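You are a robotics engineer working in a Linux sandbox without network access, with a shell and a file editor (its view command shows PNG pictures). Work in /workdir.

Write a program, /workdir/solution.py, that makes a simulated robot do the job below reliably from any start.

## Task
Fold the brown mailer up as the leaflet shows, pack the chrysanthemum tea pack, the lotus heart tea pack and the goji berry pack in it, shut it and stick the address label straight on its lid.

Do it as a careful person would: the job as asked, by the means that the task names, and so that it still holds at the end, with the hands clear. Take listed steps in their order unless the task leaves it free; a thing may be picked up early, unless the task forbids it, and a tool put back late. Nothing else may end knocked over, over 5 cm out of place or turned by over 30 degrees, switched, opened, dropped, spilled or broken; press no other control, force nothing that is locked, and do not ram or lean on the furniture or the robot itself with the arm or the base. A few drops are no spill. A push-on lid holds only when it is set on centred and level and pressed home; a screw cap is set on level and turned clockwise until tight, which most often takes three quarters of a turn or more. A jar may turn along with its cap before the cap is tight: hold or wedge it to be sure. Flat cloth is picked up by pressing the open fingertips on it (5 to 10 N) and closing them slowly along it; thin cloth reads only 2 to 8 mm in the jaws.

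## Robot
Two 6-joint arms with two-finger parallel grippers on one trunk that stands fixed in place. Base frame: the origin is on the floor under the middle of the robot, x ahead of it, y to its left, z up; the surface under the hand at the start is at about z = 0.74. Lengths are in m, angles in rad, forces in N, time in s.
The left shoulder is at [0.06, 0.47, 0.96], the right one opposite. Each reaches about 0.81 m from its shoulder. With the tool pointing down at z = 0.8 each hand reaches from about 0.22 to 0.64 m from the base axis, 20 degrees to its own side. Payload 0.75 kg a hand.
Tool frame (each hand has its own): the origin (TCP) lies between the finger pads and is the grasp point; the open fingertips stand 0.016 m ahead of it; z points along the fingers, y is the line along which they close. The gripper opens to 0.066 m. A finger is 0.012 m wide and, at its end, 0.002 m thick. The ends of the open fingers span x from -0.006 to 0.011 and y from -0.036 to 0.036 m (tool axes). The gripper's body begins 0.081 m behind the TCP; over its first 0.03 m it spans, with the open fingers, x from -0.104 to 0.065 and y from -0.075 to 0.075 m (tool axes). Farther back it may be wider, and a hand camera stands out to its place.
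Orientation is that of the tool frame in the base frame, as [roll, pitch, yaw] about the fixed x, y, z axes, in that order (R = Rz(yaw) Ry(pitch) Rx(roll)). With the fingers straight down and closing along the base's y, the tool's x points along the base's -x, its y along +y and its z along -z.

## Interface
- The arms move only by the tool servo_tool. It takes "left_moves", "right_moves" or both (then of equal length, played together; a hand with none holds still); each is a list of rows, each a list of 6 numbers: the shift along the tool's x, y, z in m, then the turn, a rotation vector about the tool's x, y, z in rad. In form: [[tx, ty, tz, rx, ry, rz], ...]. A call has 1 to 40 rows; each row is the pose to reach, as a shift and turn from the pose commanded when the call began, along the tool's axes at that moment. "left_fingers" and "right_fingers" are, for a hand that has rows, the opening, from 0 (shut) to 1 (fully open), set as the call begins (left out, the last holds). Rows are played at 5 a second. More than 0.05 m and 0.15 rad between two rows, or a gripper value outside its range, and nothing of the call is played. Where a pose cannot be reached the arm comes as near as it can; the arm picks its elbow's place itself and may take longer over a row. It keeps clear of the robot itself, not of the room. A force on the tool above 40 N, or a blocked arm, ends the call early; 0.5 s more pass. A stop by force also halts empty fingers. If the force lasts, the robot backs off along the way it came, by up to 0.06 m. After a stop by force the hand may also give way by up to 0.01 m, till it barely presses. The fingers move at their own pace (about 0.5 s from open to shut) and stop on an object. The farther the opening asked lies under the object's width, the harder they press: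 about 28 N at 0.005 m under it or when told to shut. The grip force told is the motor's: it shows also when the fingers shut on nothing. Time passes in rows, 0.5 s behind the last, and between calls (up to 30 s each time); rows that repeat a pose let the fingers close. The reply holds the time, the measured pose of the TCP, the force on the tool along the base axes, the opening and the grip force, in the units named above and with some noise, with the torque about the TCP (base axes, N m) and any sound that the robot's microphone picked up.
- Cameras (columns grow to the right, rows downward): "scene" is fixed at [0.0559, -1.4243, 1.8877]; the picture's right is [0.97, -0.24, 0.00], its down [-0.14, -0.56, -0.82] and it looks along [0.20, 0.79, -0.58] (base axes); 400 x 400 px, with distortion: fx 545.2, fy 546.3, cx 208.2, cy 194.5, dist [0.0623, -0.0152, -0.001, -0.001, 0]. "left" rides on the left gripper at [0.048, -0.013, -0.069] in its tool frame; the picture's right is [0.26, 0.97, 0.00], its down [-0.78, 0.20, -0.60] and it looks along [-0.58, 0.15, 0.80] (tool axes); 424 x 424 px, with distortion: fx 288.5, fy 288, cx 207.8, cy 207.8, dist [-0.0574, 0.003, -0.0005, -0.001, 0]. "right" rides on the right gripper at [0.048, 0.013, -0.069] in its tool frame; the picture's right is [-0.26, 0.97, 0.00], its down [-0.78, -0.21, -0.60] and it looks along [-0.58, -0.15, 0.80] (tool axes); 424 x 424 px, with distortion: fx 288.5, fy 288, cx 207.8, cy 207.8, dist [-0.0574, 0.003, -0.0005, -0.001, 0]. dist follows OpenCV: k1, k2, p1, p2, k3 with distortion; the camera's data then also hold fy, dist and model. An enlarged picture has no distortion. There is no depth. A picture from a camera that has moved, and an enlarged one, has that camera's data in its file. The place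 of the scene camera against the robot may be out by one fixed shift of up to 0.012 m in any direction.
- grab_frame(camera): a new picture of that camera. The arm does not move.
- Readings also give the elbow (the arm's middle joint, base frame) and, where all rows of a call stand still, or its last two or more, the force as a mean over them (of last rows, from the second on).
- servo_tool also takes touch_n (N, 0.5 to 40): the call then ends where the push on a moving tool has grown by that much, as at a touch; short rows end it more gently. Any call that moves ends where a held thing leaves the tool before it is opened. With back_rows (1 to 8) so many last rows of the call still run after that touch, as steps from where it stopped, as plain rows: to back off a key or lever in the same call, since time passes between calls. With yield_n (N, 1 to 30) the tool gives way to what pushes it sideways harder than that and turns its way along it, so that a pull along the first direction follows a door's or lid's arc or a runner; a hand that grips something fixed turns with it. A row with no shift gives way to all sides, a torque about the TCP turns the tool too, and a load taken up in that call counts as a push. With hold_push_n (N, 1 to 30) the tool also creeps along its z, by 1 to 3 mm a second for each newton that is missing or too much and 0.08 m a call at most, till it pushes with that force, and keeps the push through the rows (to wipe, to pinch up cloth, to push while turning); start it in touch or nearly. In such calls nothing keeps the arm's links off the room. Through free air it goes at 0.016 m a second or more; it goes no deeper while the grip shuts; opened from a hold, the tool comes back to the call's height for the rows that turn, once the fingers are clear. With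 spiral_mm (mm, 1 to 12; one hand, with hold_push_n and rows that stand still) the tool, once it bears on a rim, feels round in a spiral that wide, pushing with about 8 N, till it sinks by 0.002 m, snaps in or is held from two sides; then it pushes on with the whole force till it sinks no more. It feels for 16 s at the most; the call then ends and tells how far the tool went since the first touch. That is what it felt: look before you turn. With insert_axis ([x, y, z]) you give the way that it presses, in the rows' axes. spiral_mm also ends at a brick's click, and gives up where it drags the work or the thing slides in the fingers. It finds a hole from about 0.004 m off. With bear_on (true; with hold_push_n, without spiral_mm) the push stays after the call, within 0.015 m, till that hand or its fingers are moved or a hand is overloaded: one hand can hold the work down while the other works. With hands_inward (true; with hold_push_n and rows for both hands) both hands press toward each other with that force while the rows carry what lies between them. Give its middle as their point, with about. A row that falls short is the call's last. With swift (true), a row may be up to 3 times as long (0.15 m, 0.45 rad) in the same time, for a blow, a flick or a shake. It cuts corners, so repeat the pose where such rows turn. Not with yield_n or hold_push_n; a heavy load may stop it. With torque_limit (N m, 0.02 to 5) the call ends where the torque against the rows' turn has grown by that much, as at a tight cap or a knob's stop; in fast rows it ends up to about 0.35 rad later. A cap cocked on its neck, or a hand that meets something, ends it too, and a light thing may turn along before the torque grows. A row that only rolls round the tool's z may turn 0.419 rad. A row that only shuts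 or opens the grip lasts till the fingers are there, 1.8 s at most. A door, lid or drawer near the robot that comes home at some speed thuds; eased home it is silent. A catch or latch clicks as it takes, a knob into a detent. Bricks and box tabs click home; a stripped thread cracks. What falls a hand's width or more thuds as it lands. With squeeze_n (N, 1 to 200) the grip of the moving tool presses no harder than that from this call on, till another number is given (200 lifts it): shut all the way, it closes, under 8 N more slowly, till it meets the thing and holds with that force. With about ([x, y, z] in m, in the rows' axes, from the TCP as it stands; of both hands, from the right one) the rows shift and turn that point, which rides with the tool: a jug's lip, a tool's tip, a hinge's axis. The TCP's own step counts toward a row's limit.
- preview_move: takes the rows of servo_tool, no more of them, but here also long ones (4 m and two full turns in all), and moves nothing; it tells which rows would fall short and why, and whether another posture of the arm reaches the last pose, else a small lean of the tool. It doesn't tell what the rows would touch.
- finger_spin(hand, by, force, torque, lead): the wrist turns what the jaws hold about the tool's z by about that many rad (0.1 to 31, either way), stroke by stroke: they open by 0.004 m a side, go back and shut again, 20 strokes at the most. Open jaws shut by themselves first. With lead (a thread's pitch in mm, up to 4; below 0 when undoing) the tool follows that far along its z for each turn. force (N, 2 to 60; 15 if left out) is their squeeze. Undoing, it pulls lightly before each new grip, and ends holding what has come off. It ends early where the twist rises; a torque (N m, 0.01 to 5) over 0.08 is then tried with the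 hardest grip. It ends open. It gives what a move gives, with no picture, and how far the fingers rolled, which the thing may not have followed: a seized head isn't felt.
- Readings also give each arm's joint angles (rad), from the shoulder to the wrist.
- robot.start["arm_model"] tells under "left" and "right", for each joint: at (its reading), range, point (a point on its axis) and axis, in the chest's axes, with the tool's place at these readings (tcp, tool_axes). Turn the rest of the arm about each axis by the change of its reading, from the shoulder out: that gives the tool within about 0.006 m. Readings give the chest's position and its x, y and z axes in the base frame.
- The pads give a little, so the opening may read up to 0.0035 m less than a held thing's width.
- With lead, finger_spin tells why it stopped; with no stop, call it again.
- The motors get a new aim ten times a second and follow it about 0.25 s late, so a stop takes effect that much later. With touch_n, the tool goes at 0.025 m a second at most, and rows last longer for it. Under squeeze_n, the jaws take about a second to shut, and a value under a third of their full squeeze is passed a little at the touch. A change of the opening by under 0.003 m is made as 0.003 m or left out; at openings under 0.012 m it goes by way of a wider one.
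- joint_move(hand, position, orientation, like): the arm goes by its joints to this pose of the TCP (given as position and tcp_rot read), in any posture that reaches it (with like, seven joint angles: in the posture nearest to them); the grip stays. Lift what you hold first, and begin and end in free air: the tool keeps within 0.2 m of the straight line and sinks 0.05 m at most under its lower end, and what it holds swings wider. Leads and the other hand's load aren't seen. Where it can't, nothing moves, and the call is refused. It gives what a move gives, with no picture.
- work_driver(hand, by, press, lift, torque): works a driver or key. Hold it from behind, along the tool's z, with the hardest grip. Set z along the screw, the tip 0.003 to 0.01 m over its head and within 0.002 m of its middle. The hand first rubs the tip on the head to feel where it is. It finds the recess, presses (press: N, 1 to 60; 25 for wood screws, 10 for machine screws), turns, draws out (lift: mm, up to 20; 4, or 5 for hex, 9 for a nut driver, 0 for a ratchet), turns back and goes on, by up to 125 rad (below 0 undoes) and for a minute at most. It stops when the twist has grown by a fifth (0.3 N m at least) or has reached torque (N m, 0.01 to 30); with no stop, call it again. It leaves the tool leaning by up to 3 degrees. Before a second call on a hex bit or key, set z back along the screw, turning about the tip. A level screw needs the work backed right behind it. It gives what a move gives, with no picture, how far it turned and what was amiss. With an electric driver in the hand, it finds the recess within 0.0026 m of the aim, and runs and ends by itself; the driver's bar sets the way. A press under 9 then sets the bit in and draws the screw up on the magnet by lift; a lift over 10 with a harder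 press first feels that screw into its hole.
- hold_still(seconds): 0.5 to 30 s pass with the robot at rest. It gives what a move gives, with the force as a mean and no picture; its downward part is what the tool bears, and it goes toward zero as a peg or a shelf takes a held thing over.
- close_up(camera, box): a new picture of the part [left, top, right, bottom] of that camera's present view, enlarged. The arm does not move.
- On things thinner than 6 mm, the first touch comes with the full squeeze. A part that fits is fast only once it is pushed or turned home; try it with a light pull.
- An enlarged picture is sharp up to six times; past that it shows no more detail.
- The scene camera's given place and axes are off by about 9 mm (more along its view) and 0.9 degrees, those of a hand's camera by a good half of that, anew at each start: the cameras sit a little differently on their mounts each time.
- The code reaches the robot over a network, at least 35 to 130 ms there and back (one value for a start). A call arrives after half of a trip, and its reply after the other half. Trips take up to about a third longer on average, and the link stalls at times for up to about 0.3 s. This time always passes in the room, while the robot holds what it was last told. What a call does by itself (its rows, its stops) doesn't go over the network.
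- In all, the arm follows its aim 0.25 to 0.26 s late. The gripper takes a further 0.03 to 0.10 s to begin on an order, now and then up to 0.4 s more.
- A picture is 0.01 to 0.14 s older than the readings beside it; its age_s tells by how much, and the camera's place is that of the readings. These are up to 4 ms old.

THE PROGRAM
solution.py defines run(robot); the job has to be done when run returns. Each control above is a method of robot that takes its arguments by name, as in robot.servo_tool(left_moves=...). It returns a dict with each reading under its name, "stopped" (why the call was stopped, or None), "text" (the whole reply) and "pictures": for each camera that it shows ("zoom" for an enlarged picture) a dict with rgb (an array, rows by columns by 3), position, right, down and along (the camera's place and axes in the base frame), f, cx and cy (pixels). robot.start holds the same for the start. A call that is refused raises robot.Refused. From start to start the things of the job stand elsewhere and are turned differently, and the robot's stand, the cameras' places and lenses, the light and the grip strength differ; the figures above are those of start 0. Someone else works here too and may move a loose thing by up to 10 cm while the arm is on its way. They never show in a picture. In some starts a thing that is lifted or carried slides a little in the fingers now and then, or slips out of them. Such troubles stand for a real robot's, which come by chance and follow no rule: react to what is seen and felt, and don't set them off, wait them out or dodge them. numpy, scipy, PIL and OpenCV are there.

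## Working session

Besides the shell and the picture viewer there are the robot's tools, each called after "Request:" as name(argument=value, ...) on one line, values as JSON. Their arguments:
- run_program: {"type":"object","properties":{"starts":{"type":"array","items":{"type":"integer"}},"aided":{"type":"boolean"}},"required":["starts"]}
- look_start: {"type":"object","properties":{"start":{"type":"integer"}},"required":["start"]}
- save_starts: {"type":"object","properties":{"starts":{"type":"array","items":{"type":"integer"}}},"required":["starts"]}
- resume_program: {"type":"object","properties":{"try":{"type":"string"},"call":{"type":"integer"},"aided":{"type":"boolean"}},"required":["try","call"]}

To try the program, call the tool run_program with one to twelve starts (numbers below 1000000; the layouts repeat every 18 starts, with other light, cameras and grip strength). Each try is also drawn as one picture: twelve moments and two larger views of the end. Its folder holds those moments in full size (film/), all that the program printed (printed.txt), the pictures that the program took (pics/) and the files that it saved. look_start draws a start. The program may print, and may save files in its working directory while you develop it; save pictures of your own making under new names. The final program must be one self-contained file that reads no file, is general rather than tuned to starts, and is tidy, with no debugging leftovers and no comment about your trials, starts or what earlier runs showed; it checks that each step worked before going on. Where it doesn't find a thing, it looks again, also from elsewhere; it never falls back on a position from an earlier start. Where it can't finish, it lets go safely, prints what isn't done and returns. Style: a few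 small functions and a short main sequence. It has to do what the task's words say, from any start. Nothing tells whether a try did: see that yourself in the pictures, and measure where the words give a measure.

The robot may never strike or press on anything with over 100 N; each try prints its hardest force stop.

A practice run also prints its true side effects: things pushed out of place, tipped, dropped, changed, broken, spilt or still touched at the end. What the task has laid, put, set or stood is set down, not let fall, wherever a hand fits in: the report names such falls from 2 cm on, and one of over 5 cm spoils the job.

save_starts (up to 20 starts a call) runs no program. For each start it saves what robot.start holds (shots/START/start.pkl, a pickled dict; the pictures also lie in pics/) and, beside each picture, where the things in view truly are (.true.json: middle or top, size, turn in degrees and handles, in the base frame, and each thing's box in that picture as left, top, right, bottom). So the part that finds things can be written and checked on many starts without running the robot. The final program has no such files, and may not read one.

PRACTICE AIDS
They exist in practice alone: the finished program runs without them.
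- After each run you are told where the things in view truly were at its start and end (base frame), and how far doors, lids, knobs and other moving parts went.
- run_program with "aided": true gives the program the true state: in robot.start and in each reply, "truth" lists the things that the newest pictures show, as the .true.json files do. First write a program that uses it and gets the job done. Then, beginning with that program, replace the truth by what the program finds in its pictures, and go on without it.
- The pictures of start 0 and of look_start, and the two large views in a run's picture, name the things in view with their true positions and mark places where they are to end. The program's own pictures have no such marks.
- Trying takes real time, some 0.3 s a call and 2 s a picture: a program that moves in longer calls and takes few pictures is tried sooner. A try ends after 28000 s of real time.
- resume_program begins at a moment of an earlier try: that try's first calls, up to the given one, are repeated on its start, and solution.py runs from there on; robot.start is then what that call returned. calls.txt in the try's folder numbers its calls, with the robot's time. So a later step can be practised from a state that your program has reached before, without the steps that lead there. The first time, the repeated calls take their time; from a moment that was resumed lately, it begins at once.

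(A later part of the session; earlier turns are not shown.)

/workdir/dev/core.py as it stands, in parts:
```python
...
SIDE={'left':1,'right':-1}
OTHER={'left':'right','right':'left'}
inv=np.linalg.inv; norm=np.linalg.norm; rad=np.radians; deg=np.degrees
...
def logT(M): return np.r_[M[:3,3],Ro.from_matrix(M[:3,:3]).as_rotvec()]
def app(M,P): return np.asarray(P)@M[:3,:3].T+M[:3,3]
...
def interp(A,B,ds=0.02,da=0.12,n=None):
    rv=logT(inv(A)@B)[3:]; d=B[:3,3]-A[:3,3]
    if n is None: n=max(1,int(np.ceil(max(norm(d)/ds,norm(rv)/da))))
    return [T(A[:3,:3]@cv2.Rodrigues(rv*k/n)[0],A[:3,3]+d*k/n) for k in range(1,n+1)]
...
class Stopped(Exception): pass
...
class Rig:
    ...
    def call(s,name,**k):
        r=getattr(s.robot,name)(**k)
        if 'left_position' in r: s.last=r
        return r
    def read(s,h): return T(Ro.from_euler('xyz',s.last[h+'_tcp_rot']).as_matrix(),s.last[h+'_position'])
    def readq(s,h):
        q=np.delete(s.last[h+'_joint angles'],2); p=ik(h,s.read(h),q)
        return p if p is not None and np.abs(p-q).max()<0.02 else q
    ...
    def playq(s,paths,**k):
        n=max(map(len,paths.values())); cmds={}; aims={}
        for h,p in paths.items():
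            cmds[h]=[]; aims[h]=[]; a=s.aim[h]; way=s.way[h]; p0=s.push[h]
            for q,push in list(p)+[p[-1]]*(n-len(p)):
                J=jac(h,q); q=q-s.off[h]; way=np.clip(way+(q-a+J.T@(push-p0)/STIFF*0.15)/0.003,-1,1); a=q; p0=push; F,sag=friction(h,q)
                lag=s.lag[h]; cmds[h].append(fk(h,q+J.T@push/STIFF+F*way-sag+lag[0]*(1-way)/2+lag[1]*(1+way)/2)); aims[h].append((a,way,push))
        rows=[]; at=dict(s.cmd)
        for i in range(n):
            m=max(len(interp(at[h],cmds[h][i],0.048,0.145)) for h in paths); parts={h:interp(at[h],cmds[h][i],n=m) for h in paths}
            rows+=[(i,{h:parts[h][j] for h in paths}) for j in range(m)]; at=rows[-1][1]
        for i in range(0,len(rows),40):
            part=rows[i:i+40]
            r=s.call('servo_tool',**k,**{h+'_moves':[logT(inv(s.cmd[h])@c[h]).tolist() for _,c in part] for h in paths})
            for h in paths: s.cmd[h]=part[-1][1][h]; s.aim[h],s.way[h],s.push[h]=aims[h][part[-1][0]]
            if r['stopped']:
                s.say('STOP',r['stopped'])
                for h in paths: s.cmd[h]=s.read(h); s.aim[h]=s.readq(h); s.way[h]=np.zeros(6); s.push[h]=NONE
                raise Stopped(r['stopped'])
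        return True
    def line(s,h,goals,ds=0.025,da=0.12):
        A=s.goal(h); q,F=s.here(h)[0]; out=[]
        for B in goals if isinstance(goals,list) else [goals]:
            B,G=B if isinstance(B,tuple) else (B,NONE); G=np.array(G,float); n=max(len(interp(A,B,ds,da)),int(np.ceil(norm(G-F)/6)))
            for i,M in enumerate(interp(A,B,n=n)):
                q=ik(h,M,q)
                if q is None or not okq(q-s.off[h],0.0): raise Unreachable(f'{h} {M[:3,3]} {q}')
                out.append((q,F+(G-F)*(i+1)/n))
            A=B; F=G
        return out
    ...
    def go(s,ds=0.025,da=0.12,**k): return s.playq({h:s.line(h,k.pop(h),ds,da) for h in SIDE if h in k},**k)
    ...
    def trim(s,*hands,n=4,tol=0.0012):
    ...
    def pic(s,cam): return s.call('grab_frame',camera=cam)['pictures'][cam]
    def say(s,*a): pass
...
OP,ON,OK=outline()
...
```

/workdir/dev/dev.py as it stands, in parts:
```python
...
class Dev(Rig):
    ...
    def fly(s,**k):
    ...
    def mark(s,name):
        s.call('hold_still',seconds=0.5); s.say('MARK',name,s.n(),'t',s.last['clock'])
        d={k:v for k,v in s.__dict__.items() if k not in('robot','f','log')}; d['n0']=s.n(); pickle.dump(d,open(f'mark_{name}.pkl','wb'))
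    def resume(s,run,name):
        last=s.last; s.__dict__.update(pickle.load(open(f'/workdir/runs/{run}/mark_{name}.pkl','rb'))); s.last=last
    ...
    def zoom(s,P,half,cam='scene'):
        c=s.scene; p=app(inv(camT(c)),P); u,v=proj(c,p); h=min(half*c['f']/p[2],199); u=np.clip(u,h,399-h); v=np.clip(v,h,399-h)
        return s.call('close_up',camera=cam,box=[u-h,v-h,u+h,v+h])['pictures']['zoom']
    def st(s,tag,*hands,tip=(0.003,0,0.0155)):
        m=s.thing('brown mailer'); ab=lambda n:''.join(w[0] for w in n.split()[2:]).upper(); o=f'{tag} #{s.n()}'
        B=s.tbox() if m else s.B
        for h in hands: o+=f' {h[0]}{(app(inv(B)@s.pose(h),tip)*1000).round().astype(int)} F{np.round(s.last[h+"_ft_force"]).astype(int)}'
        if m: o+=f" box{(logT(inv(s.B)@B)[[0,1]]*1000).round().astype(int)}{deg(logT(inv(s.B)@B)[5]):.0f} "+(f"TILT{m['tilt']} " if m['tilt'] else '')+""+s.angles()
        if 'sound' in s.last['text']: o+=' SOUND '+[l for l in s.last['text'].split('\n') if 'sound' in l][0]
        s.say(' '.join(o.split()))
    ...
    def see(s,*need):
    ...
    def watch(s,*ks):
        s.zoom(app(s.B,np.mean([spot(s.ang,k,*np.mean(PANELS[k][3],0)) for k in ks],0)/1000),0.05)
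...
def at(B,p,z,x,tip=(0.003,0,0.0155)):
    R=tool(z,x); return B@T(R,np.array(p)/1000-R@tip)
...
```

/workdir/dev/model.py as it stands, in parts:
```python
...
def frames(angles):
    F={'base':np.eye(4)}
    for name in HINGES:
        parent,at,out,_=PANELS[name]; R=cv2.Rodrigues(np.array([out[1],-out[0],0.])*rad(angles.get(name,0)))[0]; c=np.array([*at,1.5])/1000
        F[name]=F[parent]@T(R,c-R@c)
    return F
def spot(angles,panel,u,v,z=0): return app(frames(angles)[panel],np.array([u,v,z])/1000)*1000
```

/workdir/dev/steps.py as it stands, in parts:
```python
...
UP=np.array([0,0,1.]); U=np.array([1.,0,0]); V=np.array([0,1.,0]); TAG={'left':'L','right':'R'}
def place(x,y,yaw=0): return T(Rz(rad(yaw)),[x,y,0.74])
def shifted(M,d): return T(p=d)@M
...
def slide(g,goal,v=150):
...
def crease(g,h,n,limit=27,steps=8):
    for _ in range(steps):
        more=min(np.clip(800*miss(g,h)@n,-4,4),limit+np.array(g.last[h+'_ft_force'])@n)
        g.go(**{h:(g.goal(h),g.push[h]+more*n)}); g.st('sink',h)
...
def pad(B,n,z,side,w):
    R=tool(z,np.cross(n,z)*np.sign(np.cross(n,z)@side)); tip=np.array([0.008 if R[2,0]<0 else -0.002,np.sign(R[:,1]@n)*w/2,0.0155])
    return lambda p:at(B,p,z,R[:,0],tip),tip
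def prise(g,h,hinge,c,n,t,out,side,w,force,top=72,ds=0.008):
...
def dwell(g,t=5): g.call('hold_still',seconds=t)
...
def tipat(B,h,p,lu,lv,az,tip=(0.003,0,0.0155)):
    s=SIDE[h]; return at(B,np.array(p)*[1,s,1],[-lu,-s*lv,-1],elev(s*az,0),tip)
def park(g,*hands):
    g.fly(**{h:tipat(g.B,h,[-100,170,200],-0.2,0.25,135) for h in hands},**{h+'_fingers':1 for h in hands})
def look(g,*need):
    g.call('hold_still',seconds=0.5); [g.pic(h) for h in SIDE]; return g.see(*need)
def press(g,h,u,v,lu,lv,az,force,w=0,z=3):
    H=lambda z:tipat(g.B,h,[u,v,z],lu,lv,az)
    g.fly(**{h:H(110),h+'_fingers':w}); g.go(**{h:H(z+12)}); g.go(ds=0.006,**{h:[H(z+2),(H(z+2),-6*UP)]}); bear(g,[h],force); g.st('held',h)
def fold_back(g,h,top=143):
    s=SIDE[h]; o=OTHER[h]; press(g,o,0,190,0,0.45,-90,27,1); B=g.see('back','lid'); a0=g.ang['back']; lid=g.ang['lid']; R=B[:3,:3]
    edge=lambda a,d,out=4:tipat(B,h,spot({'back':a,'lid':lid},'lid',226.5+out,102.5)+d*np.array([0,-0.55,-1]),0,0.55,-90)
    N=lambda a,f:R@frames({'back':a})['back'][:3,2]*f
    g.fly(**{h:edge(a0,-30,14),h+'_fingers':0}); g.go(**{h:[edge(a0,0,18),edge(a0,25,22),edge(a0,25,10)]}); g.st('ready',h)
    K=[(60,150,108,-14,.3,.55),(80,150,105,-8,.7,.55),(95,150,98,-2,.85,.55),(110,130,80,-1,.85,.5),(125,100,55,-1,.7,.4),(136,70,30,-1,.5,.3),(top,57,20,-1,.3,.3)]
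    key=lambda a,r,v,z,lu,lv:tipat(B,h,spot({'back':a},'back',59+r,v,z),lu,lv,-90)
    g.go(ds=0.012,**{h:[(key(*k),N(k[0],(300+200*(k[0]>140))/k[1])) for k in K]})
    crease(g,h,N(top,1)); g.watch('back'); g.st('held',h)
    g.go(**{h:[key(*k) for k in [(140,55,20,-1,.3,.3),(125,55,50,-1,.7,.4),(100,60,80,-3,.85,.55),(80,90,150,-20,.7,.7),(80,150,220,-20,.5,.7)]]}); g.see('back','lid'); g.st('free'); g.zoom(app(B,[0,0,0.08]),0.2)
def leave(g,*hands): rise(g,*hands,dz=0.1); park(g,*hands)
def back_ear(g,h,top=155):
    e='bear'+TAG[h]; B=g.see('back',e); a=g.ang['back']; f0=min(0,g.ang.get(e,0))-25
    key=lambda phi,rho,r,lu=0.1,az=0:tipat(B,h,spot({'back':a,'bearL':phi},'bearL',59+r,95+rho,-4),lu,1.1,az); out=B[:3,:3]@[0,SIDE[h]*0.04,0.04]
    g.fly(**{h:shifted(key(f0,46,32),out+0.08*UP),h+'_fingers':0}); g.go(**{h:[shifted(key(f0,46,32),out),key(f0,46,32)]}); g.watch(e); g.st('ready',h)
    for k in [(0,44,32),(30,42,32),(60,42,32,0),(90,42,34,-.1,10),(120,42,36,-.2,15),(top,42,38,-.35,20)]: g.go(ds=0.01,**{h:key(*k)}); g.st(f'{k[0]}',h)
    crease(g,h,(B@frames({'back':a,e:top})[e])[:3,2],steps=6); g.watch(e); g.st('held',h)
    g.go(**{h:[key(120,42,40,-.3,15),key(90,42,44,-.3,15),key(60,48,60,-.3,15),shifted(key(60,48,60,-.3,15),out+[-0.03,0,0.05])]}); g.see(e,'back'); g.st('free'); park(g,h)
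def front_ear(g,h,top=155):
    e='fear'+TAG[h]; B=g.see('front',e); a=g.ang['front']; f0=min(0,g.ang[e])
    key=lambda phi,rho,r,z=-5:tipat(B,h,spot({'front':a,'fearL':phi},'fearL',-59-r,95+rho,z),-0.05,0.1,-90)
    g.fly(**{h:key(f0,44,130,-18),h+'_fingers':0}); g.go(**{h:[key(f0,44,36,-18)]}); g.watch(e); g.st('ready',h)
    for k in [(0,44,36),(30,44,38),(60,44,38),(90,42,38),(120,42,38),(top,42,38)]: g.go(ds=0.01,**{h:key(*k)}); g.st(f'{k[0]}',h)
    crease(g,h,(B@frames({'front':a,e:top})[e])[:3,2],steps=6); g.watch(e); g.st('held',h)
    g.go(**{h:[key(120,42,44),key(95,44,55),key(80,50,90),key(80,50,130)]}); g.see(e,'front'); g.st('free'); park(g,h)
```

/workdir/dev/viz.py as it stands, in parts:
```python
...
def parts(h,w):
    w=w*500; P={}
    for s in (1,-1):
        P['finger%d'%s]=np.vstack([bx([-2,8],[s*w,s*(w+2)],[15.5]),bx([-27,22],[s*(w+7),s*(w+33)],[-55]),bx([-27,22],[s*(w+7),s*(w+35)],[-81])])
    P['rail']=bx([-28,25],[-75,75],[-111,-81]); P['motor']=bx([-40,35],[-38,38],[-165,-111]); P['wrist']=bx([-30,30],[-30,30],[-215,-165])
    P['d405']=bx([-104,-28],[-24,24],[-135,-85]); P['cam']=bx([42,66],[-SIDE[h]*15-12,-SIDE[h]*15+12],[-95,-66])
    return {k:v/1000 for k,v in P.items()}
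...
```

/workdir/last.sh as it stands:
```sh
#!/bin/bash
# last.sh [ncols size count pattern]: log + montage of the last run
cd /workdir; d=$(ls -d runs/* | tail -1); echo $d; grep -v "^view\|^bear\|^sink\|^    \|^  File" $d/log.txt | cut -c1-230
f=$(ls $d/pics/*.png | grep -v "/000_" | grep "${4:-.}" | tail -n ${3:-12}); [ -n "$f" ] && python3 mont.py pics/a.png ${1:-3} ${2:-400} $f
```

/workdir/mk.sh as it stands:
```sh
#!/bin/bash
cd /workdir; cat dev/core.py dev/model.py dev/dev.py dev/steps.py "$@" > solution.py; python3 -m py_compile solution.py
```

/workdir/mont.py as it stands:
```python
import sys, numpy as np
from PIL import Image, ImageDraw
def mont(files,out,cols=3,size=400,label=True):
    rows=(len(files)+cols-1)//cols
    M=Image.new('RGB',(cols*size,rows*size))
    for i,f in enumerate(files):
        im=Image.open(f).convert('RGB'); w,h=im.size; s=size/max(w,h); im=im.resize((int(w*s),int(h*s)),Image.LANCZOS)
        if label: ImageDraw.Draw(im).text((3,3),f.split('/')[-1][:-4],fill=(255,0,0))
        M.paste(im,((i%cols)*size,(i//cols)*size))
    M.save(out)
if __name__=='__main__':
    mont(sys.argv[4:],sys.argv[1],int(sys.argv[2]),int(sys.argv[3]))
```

```bash
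cd /workdir
python3 - <<'E'
s=open('dev/steps.py').read()
a=s.index('def back_ear')
s=s[:a]+'''def back_ear(g,h,top=155):
    e='bear'+TAG[h]; B=g.see('back',e); a=g.ang['back']; f0=min(0,g.ang.get(e,0))-25
    key=lambda phi,rho,r,lu=0.1,az=0:tipat(B,h,spot({'back':a,'bearL':phi},'bearL',59+r,95+rho,-4),lu,1.1,az); out=B[:3,:3]@[0,SIDE[h]*0.04,0.06]
    g.fly(**{h:shifted(key(f0,46,32),out+0.06*UP),h+'_fingers':0}); g.go(**{h:[shifted(key(f0,46,32),out),key(f0,52,50),key(f0,46,34)]}); g.watch(e); g.st('ready',h)
    g.go(ds=0.01,**{h:[key(*k) for k in [(0,44,34),(30,42,32),(60,42,32,0),(90,42,34,-.1,10),(120,42,36,-.2,15),(top,42,38,-.35,20)]]})
    crease(g,h,(B@frames({'back':a,e:top})[e])[:3,2],steps=6); g.watch(e); g.st('held',h)
    g.go(**{h:[key(120,42,40,-.3,15),key(90,42,44,-.3,15),key(60,48,60,-.3,15),shifted(key(60,48,60,-.3,15),out+[-0.03,0,0.03])]}); g.see(e,'back'); g.st('free')
def right_back(g,h):
    B=g.B; a=g.ang['back']; key=lambda a,v:tipat(B,h,spot({'back':a},'back',59+135,v,-5),0.3,1.1,0)
    g.go(**{h:[key(95,200),key(a-12,200),key(a-12,128)]}); g.st('ready',h); g.go(ds=0.015,**{h:[key(b,128) for b in np.linspace(a,93,4)]}); g.st('pushed',h); dwell(g,2)
    g.go(**{h:[key(70,135),key(70,200)]}); g.see('back'); g.st('free')
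def front_ear(g,h):
    e='fear'+TAG[h]; B=g.see('front',e); a=g.ang['front']; f0=min(0,g.ang.get(e,0))-15; s=SIDE[h]
    key=lambda phi,rho,r,z,y,lu=-0.12:tipat(B,h,spot({'front':a,'fearL':phi},'fearL',-59-r,95+rho,z),lu,0.22,-90,(0.003,s*y/1000,0.0155))
    g.fly(**{h:key(f0,44,130,-2,22),h+'_fingers':44/66}); g.go(**{h:[key(f0,44,24,-2,22)]}); g.watch(e); g.st('ready',h)
    for k in [(0,44,24,-2),(30,42,22,-3),(60,40,24,-5),(100,40,28,-5)]: g.go(ds=0.01,**{h:key(*k,22)}); g.st(f'{k[0]}',h)
    dwell(g,2); g.go(**{h:[key(70,44,40,-5,22),key(50,48,90,-5,22)]}); g.st('half')
    g.go(**{h:[key(22,44,90,-3,-33,0),key(22,44,38,-3,-33,0)],h+'_fingers':1}); g.st('ready',h)
    for k in [(60,42,38,-5),(90,40,38,-5),(130,40,38,-4)]: g.go(ds=0.01,**{h:key(*k,-33,0)}); g.st(f'{k[0]}',h)
    wall=lambda r,w:tipat(B,h,spot({'front':a},'front',-59-r,62,0),0,0.22,-90,(0.003,s*w/2000,0.0155))
    g.go(**{h:[wall(38,22)]*3,h+'_fingers':22/66}); dwell(g,4); g.watch(e); g.st('held',h)
    g.go(**{h:[wall(38,44),wall(110,44)],h+'_fingers':1}); g.see(e,'front'); g.st('free')
'''
open('dev/steps.py','w').write(s)
E
cat > dev/e.py <<'E'
def main(g):
    g.resume('034_start3','back'); g.see('back','lid'); g.st('start'); h='left'
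    press(g,OTHER[h],0,150,0,0.2,180,20,1); front_ear(g,h); park(g,h); g.mark('fearL'); back_ear(g,h); right_back(g,h); park(g,h); g.mark('earsL')
E
./mk.sh dev/e.py
```

```text
(no output)
```

Request:
resume_program(try="034_start3", call=172, aided=true)

```text
start 3: the program ran to its end; ended at 286 s after 51 calls; force stops 0; side effects: tp box right inner is still touched; picture: runs/038_start3/film.png
truly, at the start (base frame, m): brown mailer middle [0.328, -0.001, 0.741], turned -94.0 degrees; chrysanthemum tea pack middle [0.521, 0.203, 0.756], turned -4.0 degrees; brown mailer inside top [0.332, -0.001, 0.743], turned -94.0 degrees; lotus heart tea pack middle [0.532, 0.29, 0.756], turned -11.0 degrees; goji berry pack middle [0.543, 0.378, 0.756], turned -5.0 degrees; address label middle [0.382, -0.39, 0.815], turned -79.0 degrees; brown mailer left inner wall middle [0.34, 0.201, 0.742], turned to -0.0 degrees (shut 90.0, open 0.0); brown mailer left wall top middle [0.338, 0.165, 0.742], turned to -0.0 degrees (shut 90.0, open 0.0); brown mailer left outer wall middle [0.336, 0.13, 0.741], turned to 0.0 degrees (shut 90.0, open 0.0); brown mailer right front ear middle [0.23, -0.117, 0.741], turned to -0.0 degrees (shut 90.0, open 0.0); brown mailer right outer wall middle [0.32, -0.132, 0.741], turned to 0.0 degrees (shut 90.0, open 0.0); brown mailer front wall middle [0.237, 0.005, 0.741], turned to 0.0 degrees (shut 90.0, open 0.0); brown mailer right wall top middle [0.318, -0.168, 0.741], turned to -0.0 degrees (shut 90.0, open 0.0); brown mailer left back ear middle [0.425, 0.114, 0.741], turned to 0.0 degrees (shut 90.0, open 0.0); brown mailer left front ear middle [0.245, 0.125, 0.741], turned to -0.0 degrees (shut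 90.0, open 0.0); brown mailer right inner wall middle [0.316, -0.203, 0.741], turned to -0.0 degrees (shut 90.0, open 0.0)
truly, at the end (base frame, m): brown mailer middle [0.322, -0.033, 0.741], turned -92.0 degrees; chrysanthemum tea pack middle [0.521, 0.203, 0.756], turned -4.0 degrees; brown mailer inside top [0.326, -0.033, 0.743], turned -92.0 degrees; lotus heart tea pack middle [0.532, 0.29, 0.756], turned -11.0 degrees; goji berry pack middle [0.543, 0.378, 0.756], turned -5.0 degrees; address label middle [0.382, -0.39, 0.815], turned -79.0 degrees; brown mailer right wall top middle [0.317, -0.2, 0.741], turned to -0.3 degrees (shut 90.0, open 0.0); brown mailer right outer wall middle [0.318, -0.164, 0.742], turned to 0.0 degrees (shut 90.0, open 0.0); brown mailer right inner wall middle [0.316, -0.235, 0.741], turned to 0.3 degrees (shut 90.0, open 0.0); brown mailer right back ear middle [0.384, -0.156, 0.772], turned to -1.0 degrees (shut 90.0, open 0.0); brown mailer right lid wing middle [0.398, -0.146, 0.863], turned to 1.3 degrees (shut 90.0, open 0.0); brown mailer back wall middle [0.387, -0.035, 0.774], turned to 79.4 degrees (shut 90.0, open 0.0); brown mailer front wall middle [0.26, -0.031, 0.774], turned to 84.7 degrees (shut 90.0, open 0.0); brown mailer lid middle [0.402, -0.035, 0.862], turned to 1.3 degrees (shut 90.0, open 0.0); brown mailer left front ear middle [0.289, 0.064, 0.775], turned to 88.8 degrees (shut 90.0, open 0.0); brown mailer left lid wing middle [0.404, 0.076, 0.863], turned to 1.5 degrees (shut 90.0, open 0.0)
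truly, parts that move: brown mailer left inner wall turns from 90 (shut) to 0 (open) degrees: -0 at the start, -0 to 0.2 on the way, 0.2 at the end; brown mailer left wall top turns from 90 (shut) to 0 (open) degrees: -0 at the start, -0.2 to -0 on the way, -0.2 at the end; brown mailer left outer wall turns from 90 (shut) to 0 (open) degrees: 0 at the start, 0 to 0 on the way, 0 at the end; brown mailer right front ear turns from 90 (shut) to 0 (open) degrees: -0 at the start, -18.6 to -0 on the way, -18.6 at the end; brown mailer right outer wall turns from 90 (shut) to 0 (open) degrees: 0 at the start, 0 to 0.3 on the way, 0 at the end; brown mailer front wall turns from 90 (shut) to 0 (open) degrees: 0 at the start, 0 to 87 on the way, 84.7 at the end; brown mailer right wall top turns from 90 (shut) to 0 (open) degrees: -0 at the start, -0.3 to -0 on the way, -0.3 at the end; brown mailer left back ear turns from 90 (shut) to 0 (open) degrees: 0 at the start, -1 to 149.2 on the way, 84.8 at the end
```

```bash
cd /workdir; ./last.sh 4 400 4 "left\|right"
```

```text
runs/038_start3
start #173 box[0 0]0 back=79 fearL=-19 fearR=-19 front=86
held #176 r[ 1 -148 10] F[-4 -2 20] box[0 0]0 back=78 fearL=-19 fearR=-19 front=87
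ready #180 l[-68 133 24] F[ 0 -3 2] box[0 0]0 back=78 fearL=-19 fearR=-19 front=86
0 #181 l[-45 142 23] F[-3 3 2] box[0 0]0 back=79 fearL=-5 fearR=-19 front=86
30 #182 l[-25 137 23] F[-5 5 1] box[0 0]0 back=79 fearL=23 fearR=-19 front=87
60 #183 l[-10 126 23] F[-4 6 1] box[0 0]0 back=79 fearL=51 fearR=-19 front=88
100 #184 l[ -1 100 27] F[-2 7 2] box[0 0]0 back=79 fearL=95 fearR=-19 front=84
half #186 box[0 0]0 back=79 fearL=53 fearR=-19 front=84
ready #187 l[-83 141 37] F[ 0 -2 2] box[0 0]0 back=78 fearL=53 fearR=-19 front=84
60 #188 l[-64 125 36] F[-3 4 1] box[0 0]0 back=78 fearL=62 fearR=-19 front=84
90 #189 l[-57 106 36] F[-3 6 0] box[0 0]0 back=77 fearL=86 fearR=-19 front=85
130 #190 l[-62 78 35] F[-4 7 1] box[0 0]0 back=78 fearL=126 fearR=-19 front=85
held #193 l[-54 65 33] F[-3 6 1] box[0 0]0 back=79 fearL=153 fearR=-19 front=85
free #195 box[0 0]0 back=78 fearL=89 fearR=-19 front=85
MARK fearL 197 t 249.1
unseen {'bearL'}
ready #206 l[ 84 139 19] F[-5 2 3] box[0 0]0 back=79 fearL=89 front=85
held #214 l[44 61 36] F[-3 3 2] box[0 0]0 back=64 bearL=148 fearL=89 front=85
free #216 box[0 0]0 back=64 bearL=85 fearL=89 front=85
ready #217 l[143 130 95] F[-6 4 1] box[0 0]0 back=64 bearL=85 front=85
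pushed #218 l[ 57 130 126] F[ 7 -3 -2] box[0 0]0 back=92 bearL=85 fearL=89 front=84 wingL=4
free #221 box[0 0]0 back=79 bearL=85 front=85 lid=2
MARK earsL 223 t 286.5
```

```bash
cd /workdir
cat >> dev/steps.py <<'E'
def lift_side(g,h):
    s=SIDE[h]; c=[-5,s*233.5,0]
    g.fly(**{h:pad(g.B,s*V,-UP-0.15*s*V+0.15*U,U,0.066)[0](c+110*UP)})
    prise(g,h,'outer'+TAG[h],c,s*V,U,0.15,-0.15,0.066,6.5,top=88,ds=0.012)
def roll_side(g,h):
    s=SIDE[h]; o,t,i=[k+TAG[h] for k in ('outer','top','inner')]; B=g.see(o,t,i); a0=g.ang[o]
    key=lambda p,w=66,lv=0.0:tipat(B,h,p,-0.17,lv,0,(0.003,s*(w/2+1)/1000,0.0155))
    on=lambda a,psi,r,z:spot({'outerL':a,'topL':psi/2,'innerL':psi/2},'innerL',-5,170.2+r,z)
    e=on(a0,0,63,0); g.go(**{h:[key(e+[0,16,25],lv=0.2),key(e+[0,16,-24],lv=0.2)],h+'_fingers':1}); g.st('ready',h)
    g.go(ds=0.012,**{h:[key(on(a,0,63,0)+[0,6,-22],lv=0.2) for a in np.linspace(a0,90,4)]}); g.watch(o,t,i); g.st('up',h)
    for psi,r,z in ((30,43,-8),(60,43,-5),(90,43,-1)): g.go(ds=0.012,**{h:key(on(90,psi,r,z),lv=0.1)}); g.watch(o,t,i); g.st(f'psi{psi}',h)
    for psi,r in ((115,45),(135,45),(155,45),(170,45)):
        p=on(90,psi,r,-1); w=104-p[1]; g.go(ds=0.012,**{h:[key(p,w)]*2,h+'_fingers':w/66}); g.watch(o,t,i); g.st(f'psi{psi} w{g.last[h+"_width"]}',h)
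    g.go(**{h:[key([-5,89,22],10)]*5,h+'_fingers':0}); g.watch(o,t,i); g.st(f'shut w{g.last[h+"_width"]}',h); g.zoom(app(B,[0,s*0.08,0.04]),0.1); g.pic(h)
    g.go(**{h:[key([-5,89,22],10)]*2+[key([-5,89,110],10)],h+'_fingers':0.5}); g.see(o,t,i); g.st('free')
E
cat > dev/e.py <<'E'
def main(g):
    g.resume('038_start3','earsL'); g.see('back'); g.st('start'); h='left'
    leave(g,'right'); press(g,OTHER[h],-8,150,0,0,0,22,1); lift_side(g,h); g.mark('liftL'); roll_side(g,h); park(g,h); leave(g,'right'); look(g); g.mark('sideL')
E
./mk.sh dev/e.py
```

```text
(no output)
```

Request:
resume_program(try="038_start3", call=223, aided=true)

```text
start 3: the program ran to its end; ended at 361 s after 64 calls; force stops 0; side effects: tp box left side is still touched; tp box left inner is still touched; picture: runs/039_start3/film.png
truly, at the start (base frame, m): brown mailer middle [0.328, -0.001, 0.741], turned -94.0 degrees; chrysanthemum tea pack middle [0.521, 0.203, 0.756], turned -4.0 degrees; brown mailer inside top [0.332, -0.001, 0.743], turned -94.0 degrees; lotus heart tea pack middle [0.532, 0.29, 0.756], turned -11.0 degrees; goji berry pack middle [0.543, 0.378, 0.756], turned -5.0 degrees; address label middle [0.382, -0.39, 0.815], turned -79.0 degrees; brown mailer left inner wall middle [0.34, 0.201, 0.742], turned to -0.0 degrees (shut 90.0, open 0.0); brown mailer left wall top middle [0.338, 0.165, 0.742], turned to -0.0 degrees (shut 90.0, open 0.0); brown mailer left outer wall middle [0.336, 0.13, 0.741], turned to 0.0 degrees (shut 90.0, open 0.0); brown mailer right front ear middle [0.23, -0.117, 0.741], turned to -0.0 degrees (shut 90.0, open 0.0); brown mailer right outer wall middle [0.32, -0.132, 0.741], turned to 0.0 degrees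 (shut 90.0, open 0.0); brown mailer front wall middle [0.237, 0.005, 0.741], turned to 0.0 degrees (shut 90.0, open 0.0); brown mailer right wall top middle [0.318, -0.168, 0.741], turned to -0.0 degrees (shut 90.0, open 0.0); brown mailer left back ear middle [0.425, 0.114, 0.741], turned to 0.0 degrees (shut 90.0, open 0.0); brown mailer left front ear middle [0.245, 0.125, 0.741], turned to -0.0 degrees (shut 90.0, open 0.0); brown mailer right inner wall middle [0.316, -0.203, 0.741], turned to -0.0 degrees (shut 90.0, open 0.0)
truly, at the end (base frame, m): brown mailer middle [0.322, -0.034, 0.742], turned -92.0 degrees; chrysanthemum tea pack middle [0.521, 0.203, 0.756], turned -4.0 degrees; brown mailer inside top [0.326, -0.034, 0.743], turned -92.0 degrees; lotus heart tea pack middle [0.532, 0.29, 0.756], turned -11.0 degrees; goji berry pack middle [0.543, 0.378, 0.756], turned -5.0 degrees; address label middle [0.382, -0.39, 0.815], turned -79.0 degrees; brown mailer left inner wall middle [0.325, 0.05, 0.779], turned to 103.4 degrees (shut 90.0, open 0.0); brown mailer left outer wall middle [0.325, 0.065, 0.774], turned to 89.2 degrees (shut 90.0, open 0.0); brown mailer left front ear middle [0.289, 0.062, 0.775], turned to 89.4 degrees (shut 90.0, open 0.0); brown mailer right wall top middle [0.316, -0.201, 0.741], turned to 0.0 degrees (shut 90.0, open 0.0); brown mailer right outer wall middle [0.318, -0.165, 0.741], turned to -0.0 degrees (shut 90.0, open 0.0); brown mailer left wall top middle [0.325, 0.062, 0.808], turned to 59.9 degrees (shut 90.0, open 0.0); brown mailer left back ear middle [0.363, 0.06, 0.777], turned to 89.3 degrees (shut 90.0, open 0.0); brown mailer right inner wall middle [0.315, -0.236, 0.741], turned to -0.0 degrees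 (shut 90.0, open 0.0); brown mailer right front ear middle [0.248, -0.152, 0.772], turned to -18.6 degrees (shut 90.0, open 0.0); brown mailer right back ear middle [0.383, -0.157, 0.772], turned to -0.9 degrees (shut 90.0, open 0.0)
truly, parts that move: brown mailer left inner wall turns from 90 (shut) to 0 (open) degrees: -0 at the start, -0 to 103.4 on the way, 103.4 at the end; brown mailer left wall top turns from 90 (shut) to 0 (open) degrees: -0 at the start, -0.2 to 69.1 on the way, 59.9 at the end; brown mailer left outer wall turns from 90 (shut) to 0 (open) degrees: 0 at the start, 0 to 91.2 on the way, 89.2 at the end; brown mailer right front ear turns from 90 (shut) to 0 (open) degrees: -0 at the start, -18.6 to -0 on the way, -18.6 at the end; brown mailer right outer wall turns from 90 (shut) to 0 (open) degrees: 0 at the start, 0 to 1.3 on the way, -0 at the end; brown mailer front wall turns from 90 (shut) to 0 (open) degrees: 0 at the start, 0 to 87 on the way, 84.7 at the end; brown mailer right wall top turns from 90 (shut) to 0 (open) degrees: -0 at the start, -0.3 to 0.1 on the way, 0 at the end; brown mailer left back ear turns from 90 (shut) to 0 (open) degrees: 0 at the start, -1 to 149.2 on the way, 89.3 at the end
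```

```bash
cd /workdir; ./last.sh 4 400 4 "left\|right"
```

```text
runs/039_start3
start #224 box[0 0]0 back=79 fearL=89 fearR=-19 front=85
held #232 r[ -9 -149 3] F[ 1 0 20] box[-1 -1]0 back=79 fearL=89 fearR=-19 front=85
prise outerL 0.1 #234 box[0 0]0 back=79 fearR=-19 front=87 lid=2
load #240 l[ -4 233 1] F[-1 12 8] box[0 0]0 back=79 bearL=85 fearL=89 fearR=-19 front=85
top #241 l[ -7 102 134] F[-4 5 0] box[0 0]0 back=79 bearL=85 fearL=89 fearR=-19 front=85
unseen {'outerL'}
prise outerL 0.1 #247 box[0 0]0 back=79 fearR=-19 front=85
load #253 l[ -4 233 1] F[-3 11 4] box[0 0]0 back=79 bearL=85 fearL=89 fearR=-19 front=85
top #254 l[ -5 105 134] F[-4 6 -1] box[0 0]0 back=79 bearL=85 fearL=89 fearR=-19 front=85
unseen {'outerL'}
prise outerL 0.1 #260 box[0 0]0 back=79 fearR=-19 front=85
load #266 l[ -5 233 1] F[-4 12 8] box[0 0]0 back=79 bearL=85 fearL=89 fearR=-19 front=85
top #267 l[ -5 104 135] F[-3 8 0] box[0 0]0 TILT1 back=79 fearR=-19 front=86 innerL=8 outerL=79 topL=8
prise outerL 35.0 #269 box[0 0]0 back=78 fearR=-19 front=85 lid=2 outerL=35
MARK liftL 270 t 346.4
ready #272 l[ -7 257 47] F[ 1 -1 2] box[0 0]0 back=78 fearR=-19 front=85 lid=2 outerL=35
up #274 l[ -5 139 107] F[-3 5 0] box[1 0]0 TILT1 back=79 fearL=89 fearR=-19 front=84 innerL=5 outerL=85 topL=6
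psi30 #276 l[ -4 118 111] F[-3 6 1] box[1 0]0 TILT1 back=79 fearL=90 fearR=-19 front=83 innerL=9 outerL=90 topL=10
psi60 #278 l[-4 96 96] F[-3 8 1] box[1 0]0 TILT1 back=78 bearL=94 fearL=98 fearR=-19 front=83 innerL=13 outerL=91 topL=39
psi90 #280 l[-4 84 72] F[-4 7 2] box[1 0]0 back=80 bearL=98 fearL=101 fearR=-19 front=85 innerL=17 outerL=91 topL=66
psi115 w0.0536 #282 l[-4 76 58] F[-2 6 3] box[1 0]0 back=80 bearL=98 fearL=96 fearR=-19 front=85 innerL=38 outerL=91 topL=69
psi135 w0.0456 #284 l[-5 81 43] F[ 1 -4 4] box[1 0]0 back=80 bearL=95 fearL=90 fearR=-19 front=85 innerL=65 outerL=90 topL=65
psi155 w0.0338 #286 l[-6 87 32] F[ 2 -4 4] box[1 0]0 back=80 bearL=89 fearL=89 fearR=-19 front=85 innerL=89 outerL=89 topL=62
STOP stopped in row 2 (left hand): the held thing left the tool; the commanded pose is now the measured one
Traceback (most recent call last):
<run_path>.Stopped: stopped in row 2 (left hand): the held thing left the tool; the commanded pose is now the measured one
```

```bash
cd /workdir; python3 - <<'E'
s=open('dev/core.py').read()
old=s[s.index("        rows=[]; at=dict(s.cmd)"):s.index("    def line(")]
new='''        rows=[]; at=dict(s.cmd)
        for i in range(n):
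            m=max(len(interp(at[h],cmds[h][i],0.048,0.145)) for h in paths); parts={h:interp(at[h],cmds[h][i],n=m) for h in paths}
            rows+=[(i,{h:parts[h][j] for h in paths}) for j in range(m)]; at=rows[-1][1]
        for i in range(0,len(rows),40):
            part=rows[i:i+40]
            r=s.call('servo_tool',**k,**{h+'_moves':[logT(inv(s.cmd[h])@c[h]).tolist() for _,c in part] for h in paths})
            for h in paths: s.cmd[h]=part[-1][1][h]; s.aim[h],s.way[h],s.push[h]=aims[h][part[-1][0]]
            if r['stopped']:
                s.say('STOP',r['stopped'])
                for h in paths: s.cmd[h]=s.read(h); s.aim[h]=s.readq(h); s.way[h]=np.zeros(6); s.push[h]=NONE
                if 'left the tool' not in r['stopped']: raise Stopped(r['stopped'])
                row=int(r['stopped'].split('row ')[1].split()[0]); j=part[min(row,len(part))-1][0]
                return s.playq({h:list(p[min(j,len(p)-1):]) for h,p in paths.items()},**k)
        return True
'''
open('dev/core.py','w').write(s.replace(old,new))
s=open('dev/steps.py').read()
s=s.replace("""g.zoom(app(B,[0,s*0.08,0.04]),0.1); g.pic(h)
    g.go(**{h:[key([-5,89,22],10)]*2""","""g.zoom(app(B,[0,s*0.08,0.04]),0.1); g.pic(h)
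    for f in (6,12,18): g.go(**{h:(key([-5,89,22],10),-f*UP)}); g.watch(o,t,i); g.st(f'down{f}',h)
    g.go(**{h:[key([-5,89,22],10)]*2""")
open('dev/steps.py','w').write(s)
E
cat > dev/e.py <<'E'
def main(g):
    g.resume('039_start3','liftL'); h='left'; roll_side(g,h); park(g,h); leave(g,'right'); look(g); g.mark('sideL')
E
./mk.sh dev/e.py
```

```text
(no output)
```

Request:
resume_program(try="039_start3", call=270, aided=true)

```text
start 3: the program ran to its end; ended at 380 s after 38 calls; force stops 0; side effects: none; picture: runs/040_start3/film.png
truly, at the start (base frame, m): brown mailer middle [0.328, -0.001, 0.741], turned -94.0 degrees; chrysanthemum tea pack middle [0.521, 0.203, 0.756], turned -4.0 degrees; brown mailer inside top [0.332, -0.001, 0.743], turned -94.0 degrees; lotus heart tea pack middle [0.532, 0.29, 0.756], turned -11.0 degrees; goji berry pack middle [0.543, 0.378, 0.756], turned -5.0 degrees; address label middle [0.382, -0.39, 0.815], turned -79.0 degrees; brown mailer left inner wall middle [0.34, 0.201, 0.742], turned to -0.0 degrees (shut 90.0, open 0.0); brown mailer left wall top middle [0.338, 0.165, 0.742], turned to -0.0 degrees (shut 90.0, open 0.0); brown mailer left outer wall middle [0.336, 0.13, 0.741], turned to 0.0 degrees (shut 90.0, open 0.0); brown mailer right front ear middle [0.23, -0.117, 0.741], turned to -0.0 degrees (shut 90.0, open 0.0); brown mailer right outer wall middle [0.32, -0.132, 0.741], turned to 0.0 degrees (shut 90.0, open 0.0); brown mailer front wall middle [0.237, 0.005, 0.741], turned to 0.0 degrees (shut 90.0, open 0.0); brown mailer right wall top middle [0.318, -0.168, 0.741], turned to -0.0 degrees (shut 90.0, open 0.0); brown mailer left back ear middle [0.425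, 0.114, 0.741], turned to 0.0 degrees (shut 90.0, open 0.0); brown mailer left front ear middle [0.245, 0.125, 0.741], turned to -0.0 degrees (shut 90.0, open 0.0); brown mailer right inner wall middle [0.316, -0.203, 0.741], turned to -0.0 degrees (shut 90.0, open 0.0)
truly, at the end (base frame, m): brown mailer middle [0.32, -0.036, 0.741], turned -92.0 degrees; chrysanthemum tea pack middle [0.521, 0.203, 0.756], turned -4.0 degrees; brown mailer inside top [0.324, -0.036, 0.743], turned -92.0 degrees; lotus heart tea pack middle [0.532, 0.29, 0.756], turned -11.0 degrees; goji berry pack middle [0.543, 0.378, 0.756], turned -5.0 degrees; address label middle [0.382, -0.39, 0.815], turned -79.0 degrees; brown mailer left inner wall middle [0.324, 0.074, 0.813], turned to 67.9 degrees (shut 90.0, open 0.0); brown mailer left wall top middle [0.325, 0.103, 0.796], turned to 35.5 degrees (shut 90.0, open 0.0); brown mailer right front ear middle [0.246, -0.153, 0.772], turned to -18.6 degrees (shut 90.0, open 0.0); brown mailer left front ear middle [0.288, 0.06, 0.775], turned to 88.8 degrees (shut 90.0, open 0.0); brown mailer right lid wing middle [0.397, -0.15, 0.862], turned to 1.3 degrees (shut 90.0, open 0.0); brown mailer left lid wing middle [0.405, 0.072, 0.863], turned to 1.4 degrees (shut 90.0, open 0.0); brown mailer left outer wall middle [0.324, 0.083, 0.767], turned to 51.0 degrees (shut 90.0, open 0.0); brown mailer right wall top middle [0.314, -0.203, 0.742], turned to 0.0 degrees (shut 90.0, open 0.0); brown mailer right inner wall middle [0.313, -0.238, 0.742], turned to -0.0 degrees (shut 90.0, open 0.0); brown mailer right outer wall middle [0.316, -0.167, 0.741], turned to -0.0 degrees (shut 90.0, open 0.0)
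truly, parts that move: brown mailer left inner wall turns from 90 (shut) to 0 (open) degrees: -0 at the start, -0 to 119.3 on the way, 67.9 at the end; brown mailer left wall top turns from 90 (shut) to 0 (open) degrees: -0 at the start, -0.1 to 69.4 on the way, 35.5 at the end; brown mailer left outer wall turns from 90 (shut) to 0 (open) degrees: 0 at the start, 0 to 91.2 on the way, 51 at the end; brown mailer right front ear turns from 90 (shut) to 0 (open) degrees: -0 at the start, -18.6 to -0 on the way, -18.6 at the end; brown mailer right outer wall turns from 90 (shut) to 0 (open) degrees: 0 at the start, 0 to 1.3 on the way, -0 at the end; brown mailer front wall turns from 90 (shut) to 0 (open) degrees: 0 at the start, 0 to 84.7 on the way, 84.4 at the end; brown mailer right wall top turns from 90 (shut) to 0 (open) degrees: -0 at the start, -0.3 to 0.1 on the way, 0 at the end; brown mailer left back ear turns from 90 (shut) to 0 (open) degrees: 0 at the start, 0 to 98.4 on the way, 84.8 at the end
```

```bash
cd /workdir; ./last.sh 4 400 4 "left\|right" | tail -n 14
```

```text
up #274 l[ -5 138 107] F[-3 5 0] box[1 0]0 TILT1 back=79 bearL=88 fearL=89 front=83 innerL=5 outerL=85 topL=6
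psi30 #276 l[ -4 117 111] F[-4 8 0] box[1 0]0 TILT1 back=78 bearL=90 fearL=90 front=82 innerL=9 lid=2 outerL=90 topL=11
psi60 #278 l[-4 96 95] F[-2 8 1] box[1 0]0 TILT1 back=79 bearL=93 fearL=98 front=83 innerL=13 outerL=91 topL=39
psi90 #280 l[-4 84 72] F[-3 7 4] box[1 0]0 back=80 bearL=98 fearL=101 front=85 innerL=17 outerL=91 topL=66
psi115 w0.0536 #282 l[-4 77 58] F[-3 7 3] box[1 0]0 back=80 bearL=98 fearL=95 front=84 innerL=37 outerL=91 topL=69
psi135 w0.0456 #284 l[-5 81 43] F[0 0 4] box[1 0]0 back=80 bearL=95 fearL=90 front=84 innerL=65 outerL=90 topL=65
psi155 w0.0338 #286 l[-7 86 31] F[ 2 -3 3] box[1 0]0 back=80 bearL=89 fearL=89 front=84 innerL=90 outerL=89 topL=62
psi170 w0.0212 #288 l[-6 90 27] F[ 2 -6 5] box[1 0]0 back=81 bearL=89 fearL=89 front=84 innerL=104 outerL=89 topL=60
shut w0.0081 #290 l[-6 95 25] F[0 0 9] box[1 0]0 back=82 bearL=90 fearL=90 front=84 innerL=119 outerL=90 topL=60
down6 #294 l[-6 95 25] F[-3 2 12] box[1 0]0 back=82 bearL=90 fearL=90 front=84 innerL=119 outerL=90 topL=60
down12 #296 l[-6 95 25] F[-2 -1 20] box[1 0]0 back=82 bearL=90 fearL=90 front=84 innerL=119 outerL=90 topL=60
down18 #298 l[-6 95 25] F[-3 2 25] box[1 0]0 back=82 bearL=90 fearL=90 front=84 innerL=119 outerL=90 topL=60
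free #300 box[0 0]0 back=80 bearL=85 fearL=89 front=85 innerL=68 outerL=51 topL=36
MARK sideL 308 t 380.0
```

```bash
cd /workdir
sed -i 's/def fold_back(g,h,top=143)/def fold_back(g,h,top=150)/; s/0.066,6.5,top=88/0.066,10,top=88/; s/for b in np.linspace(a,93,4)/for b in np.linspace(a,90,4)/' dev/steps.py
python3 - <<'E'
s=open('/workdir/dev/steps.py').read()
s=s.replace("key(f0,52,50),key(f0,46,34)]}); g.watch(e)","key(f0,52,50)]}); g.trim(h); g.go(**{h:key(f0,46,34)}); g.watch(e)")
s=s.replace("for f in (6,12,18): g.go","for f in (): g.go")
open('/workdir/dev/steps.py','w').write(s)
E
cat > dev/e.py <<'E'
def main(g):
    g.resume('032_start3','front'); g.see('back'); slide(g,place(0.33,-0.025),170); park(g,*SIDE); look(g)
    fold_back(g,'right'); leave(g,'left'); park(g,'right'); look(g); g.mark('back'); h='left'
    press(g,OTHER[h],-8,150,0,0,0,22,1); front_ear(g,h); park(g,h); back_ear(g,h); right_back(g,h); park(g,h); g.mark('earsL')
    lift_side(g,h); g.mark('liftL'); roll_side(g,h); park(g,h); leave(g,'right'); look(g); g.mark('sideL')
E
./mk.sh dev/e.py
```

```text
(no output)
```

Request:
resume_program(try="032_start3", call=115, aided=true)

```text
start 3: the program ran to its end; ended at 346 s after 144 calls; force stops 0; side effects: none; picture: runs/041_start3/film.png
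truly, at the start (base frame, m): brown mailer middle [0.328, -0.001, 0.741], turned -94.0 degrees; chrysanthemum tea pack middle [0.521, 0.203, 0.756], turned -4.0 degrees; brown mailer inside top [0.332, -0.001, 0.743], turned -94.0 degrees; lotus heart tea pack middle [0.532, 0.29, 0.756], turned -11.0 degrees; goji berry pack middle [0.543, 0.378, 0.756], turned -5.0 degrees; address label middle [0.382, -0.39, 0.815], turned -79.0 degrees; brown mailer left inner wall middle [0.34, 0.201, 0.742], turned to -0.0 degrees (shut 90.0, open 0.0); brown mailer left wall top middle [0.338, 0.165, 0.742], turned to -0.0 degrees (shut 90.0, open 0.0); brown mailer left outer wall middle [0.336, 0.13, 0.741], turned to 0.0 degrees (shut 90.0, open 0.0); brown mailer right front ear middle [0.23, -0.117, 0.741], turned to -0.0 degrees (shut 90.0, open 0.0); brown mailer right outer wall middle [0.32, -0.132, 0.741], turned to 0.0 degrees (shut 90.0, open 0.0); brown mailer front wall middle [0.237, 0.005, 0.741], turned to 0.0 degrees (shut 90.0, open 0.0); brown mailer right wall top middle [0.318, -0.168, 0.741], turned to -0.0 degrees (shut 90.0, open 0.0); brown mailer left back ear middle [0.425, 0.114, 0.741], turned to 0.0 degrees (shut 90.0, open 0.0); brown mailer left front ear middle [0.245, 0.125, 0.741], turned to -0.0 degrees (shut 90.0, open 0.0); brown mailer right inner wall middle [0.316, -0.203, 0.741], turned to -0.0 degrees (shut 90.0, open 0.0)
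truly, at the end (base frame, m): brown mailer middle [0.328, -0.034, 0.742], turned -91.0 degrees; chrysanthemum tea pack middle [0.521, 0.203, 0.756], turned -4.0 degrees; brown mailer inside top [0.332, -0.034, 0.743], turned -91.0 degrees; lotus heart tea pack middle [0.532, 0.29, 0.756], turned -11.0 degrees; goji berry pack middle [0.543, 0.378, 0.756], turned -5.0 degrees; address label middle [0.382, -0.39, 0.815], turned -79.0 degrees; brown mailer left inner wall middle [0.33, 0.079, 0.817], turned to 39.9 degrees (shut 90.0, open 0.0); brown mailer left wall top middle [0.331, 0.105, 0.795], turned to 53.6 degrees (shut 90.0, open 0.0); brown mailer left lid wing middle [0.398, 0.076, 0.864], turned to 1.3 degrees (shut 90.0, open 0.0); brown mailer right lid wing middle [0.393, -0.146, 0.864], turned to 0.6 degrees (shut 90.0, open 0.0); brown mailer right front ear middle [0.256, -0.152, 0.772], turned to -18.6 degrees (shut 90.0, open 0.0); brown mailer left front ear middle [0.295, 0.062, 0.774], turned to 89.0 degrees (shut 90.0, open 0.0); brown mailer left outer wall middle [0.33, 0.085, 0.767], turned to 50.4 degrees (shut 90.0, open 0.0); brown mailer left back ear middle [0.365, 0.064, 0.774], turned to 83.3 degrees (shut 90.0, open 0.0); brown mailer tuck flap middle [0.402, -0.035, 0.95], turned to -0.2 degrees (shut 90.0, open 0.0); brown mailer right wall top middle [0.324, -0.2, 0.742], turned to 0.2 degrees (shut 90.0, open 0.0)
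truly, parts that move: brown mailer left inner wall turns from 90 (shut) to 0 (open) degrees: -0 at the start, -0 to 74.7 on the way, 39.9 at the end; brown mailer left wall top turns from 90 (shut) to 0 (open) degrees: -0 at the start, -0.3 to 97.8 on the way, 53.6 at the end; brown mailer left outer wall turns from 90 (shut) to 0 (open) degrees: 0 at the start, -0.2 to 90.4 on the way, 50.4 at the end; brown mailer right front ear turns from 90 (shut) to 0 (open) degrees: -0 at the start, -18.6 to -0 on the way, -18.6 at the end; brown mailer right outer wall turns from 90 (shut) to 0 (open) degrees: 0 at the start, 0 to 0.8 on the way, -0 at the end; brown mailer front wall turns from 90 (shut) to 0 (open) degrees: 0 at the start, 0 to 87.2 on the way, 86.6 at the end; brown mailer right wall top turns from 90 (shut) to 0 (open) degrees: -0 at the start, -0.2 to 0.2 on the way, 0.2 at the end; brown mailer left back ear turns from 90 (shut) to 0 (open) degrees: 0 at the start, -41.4 to 145.2 on the way, 83.3 at the end
```

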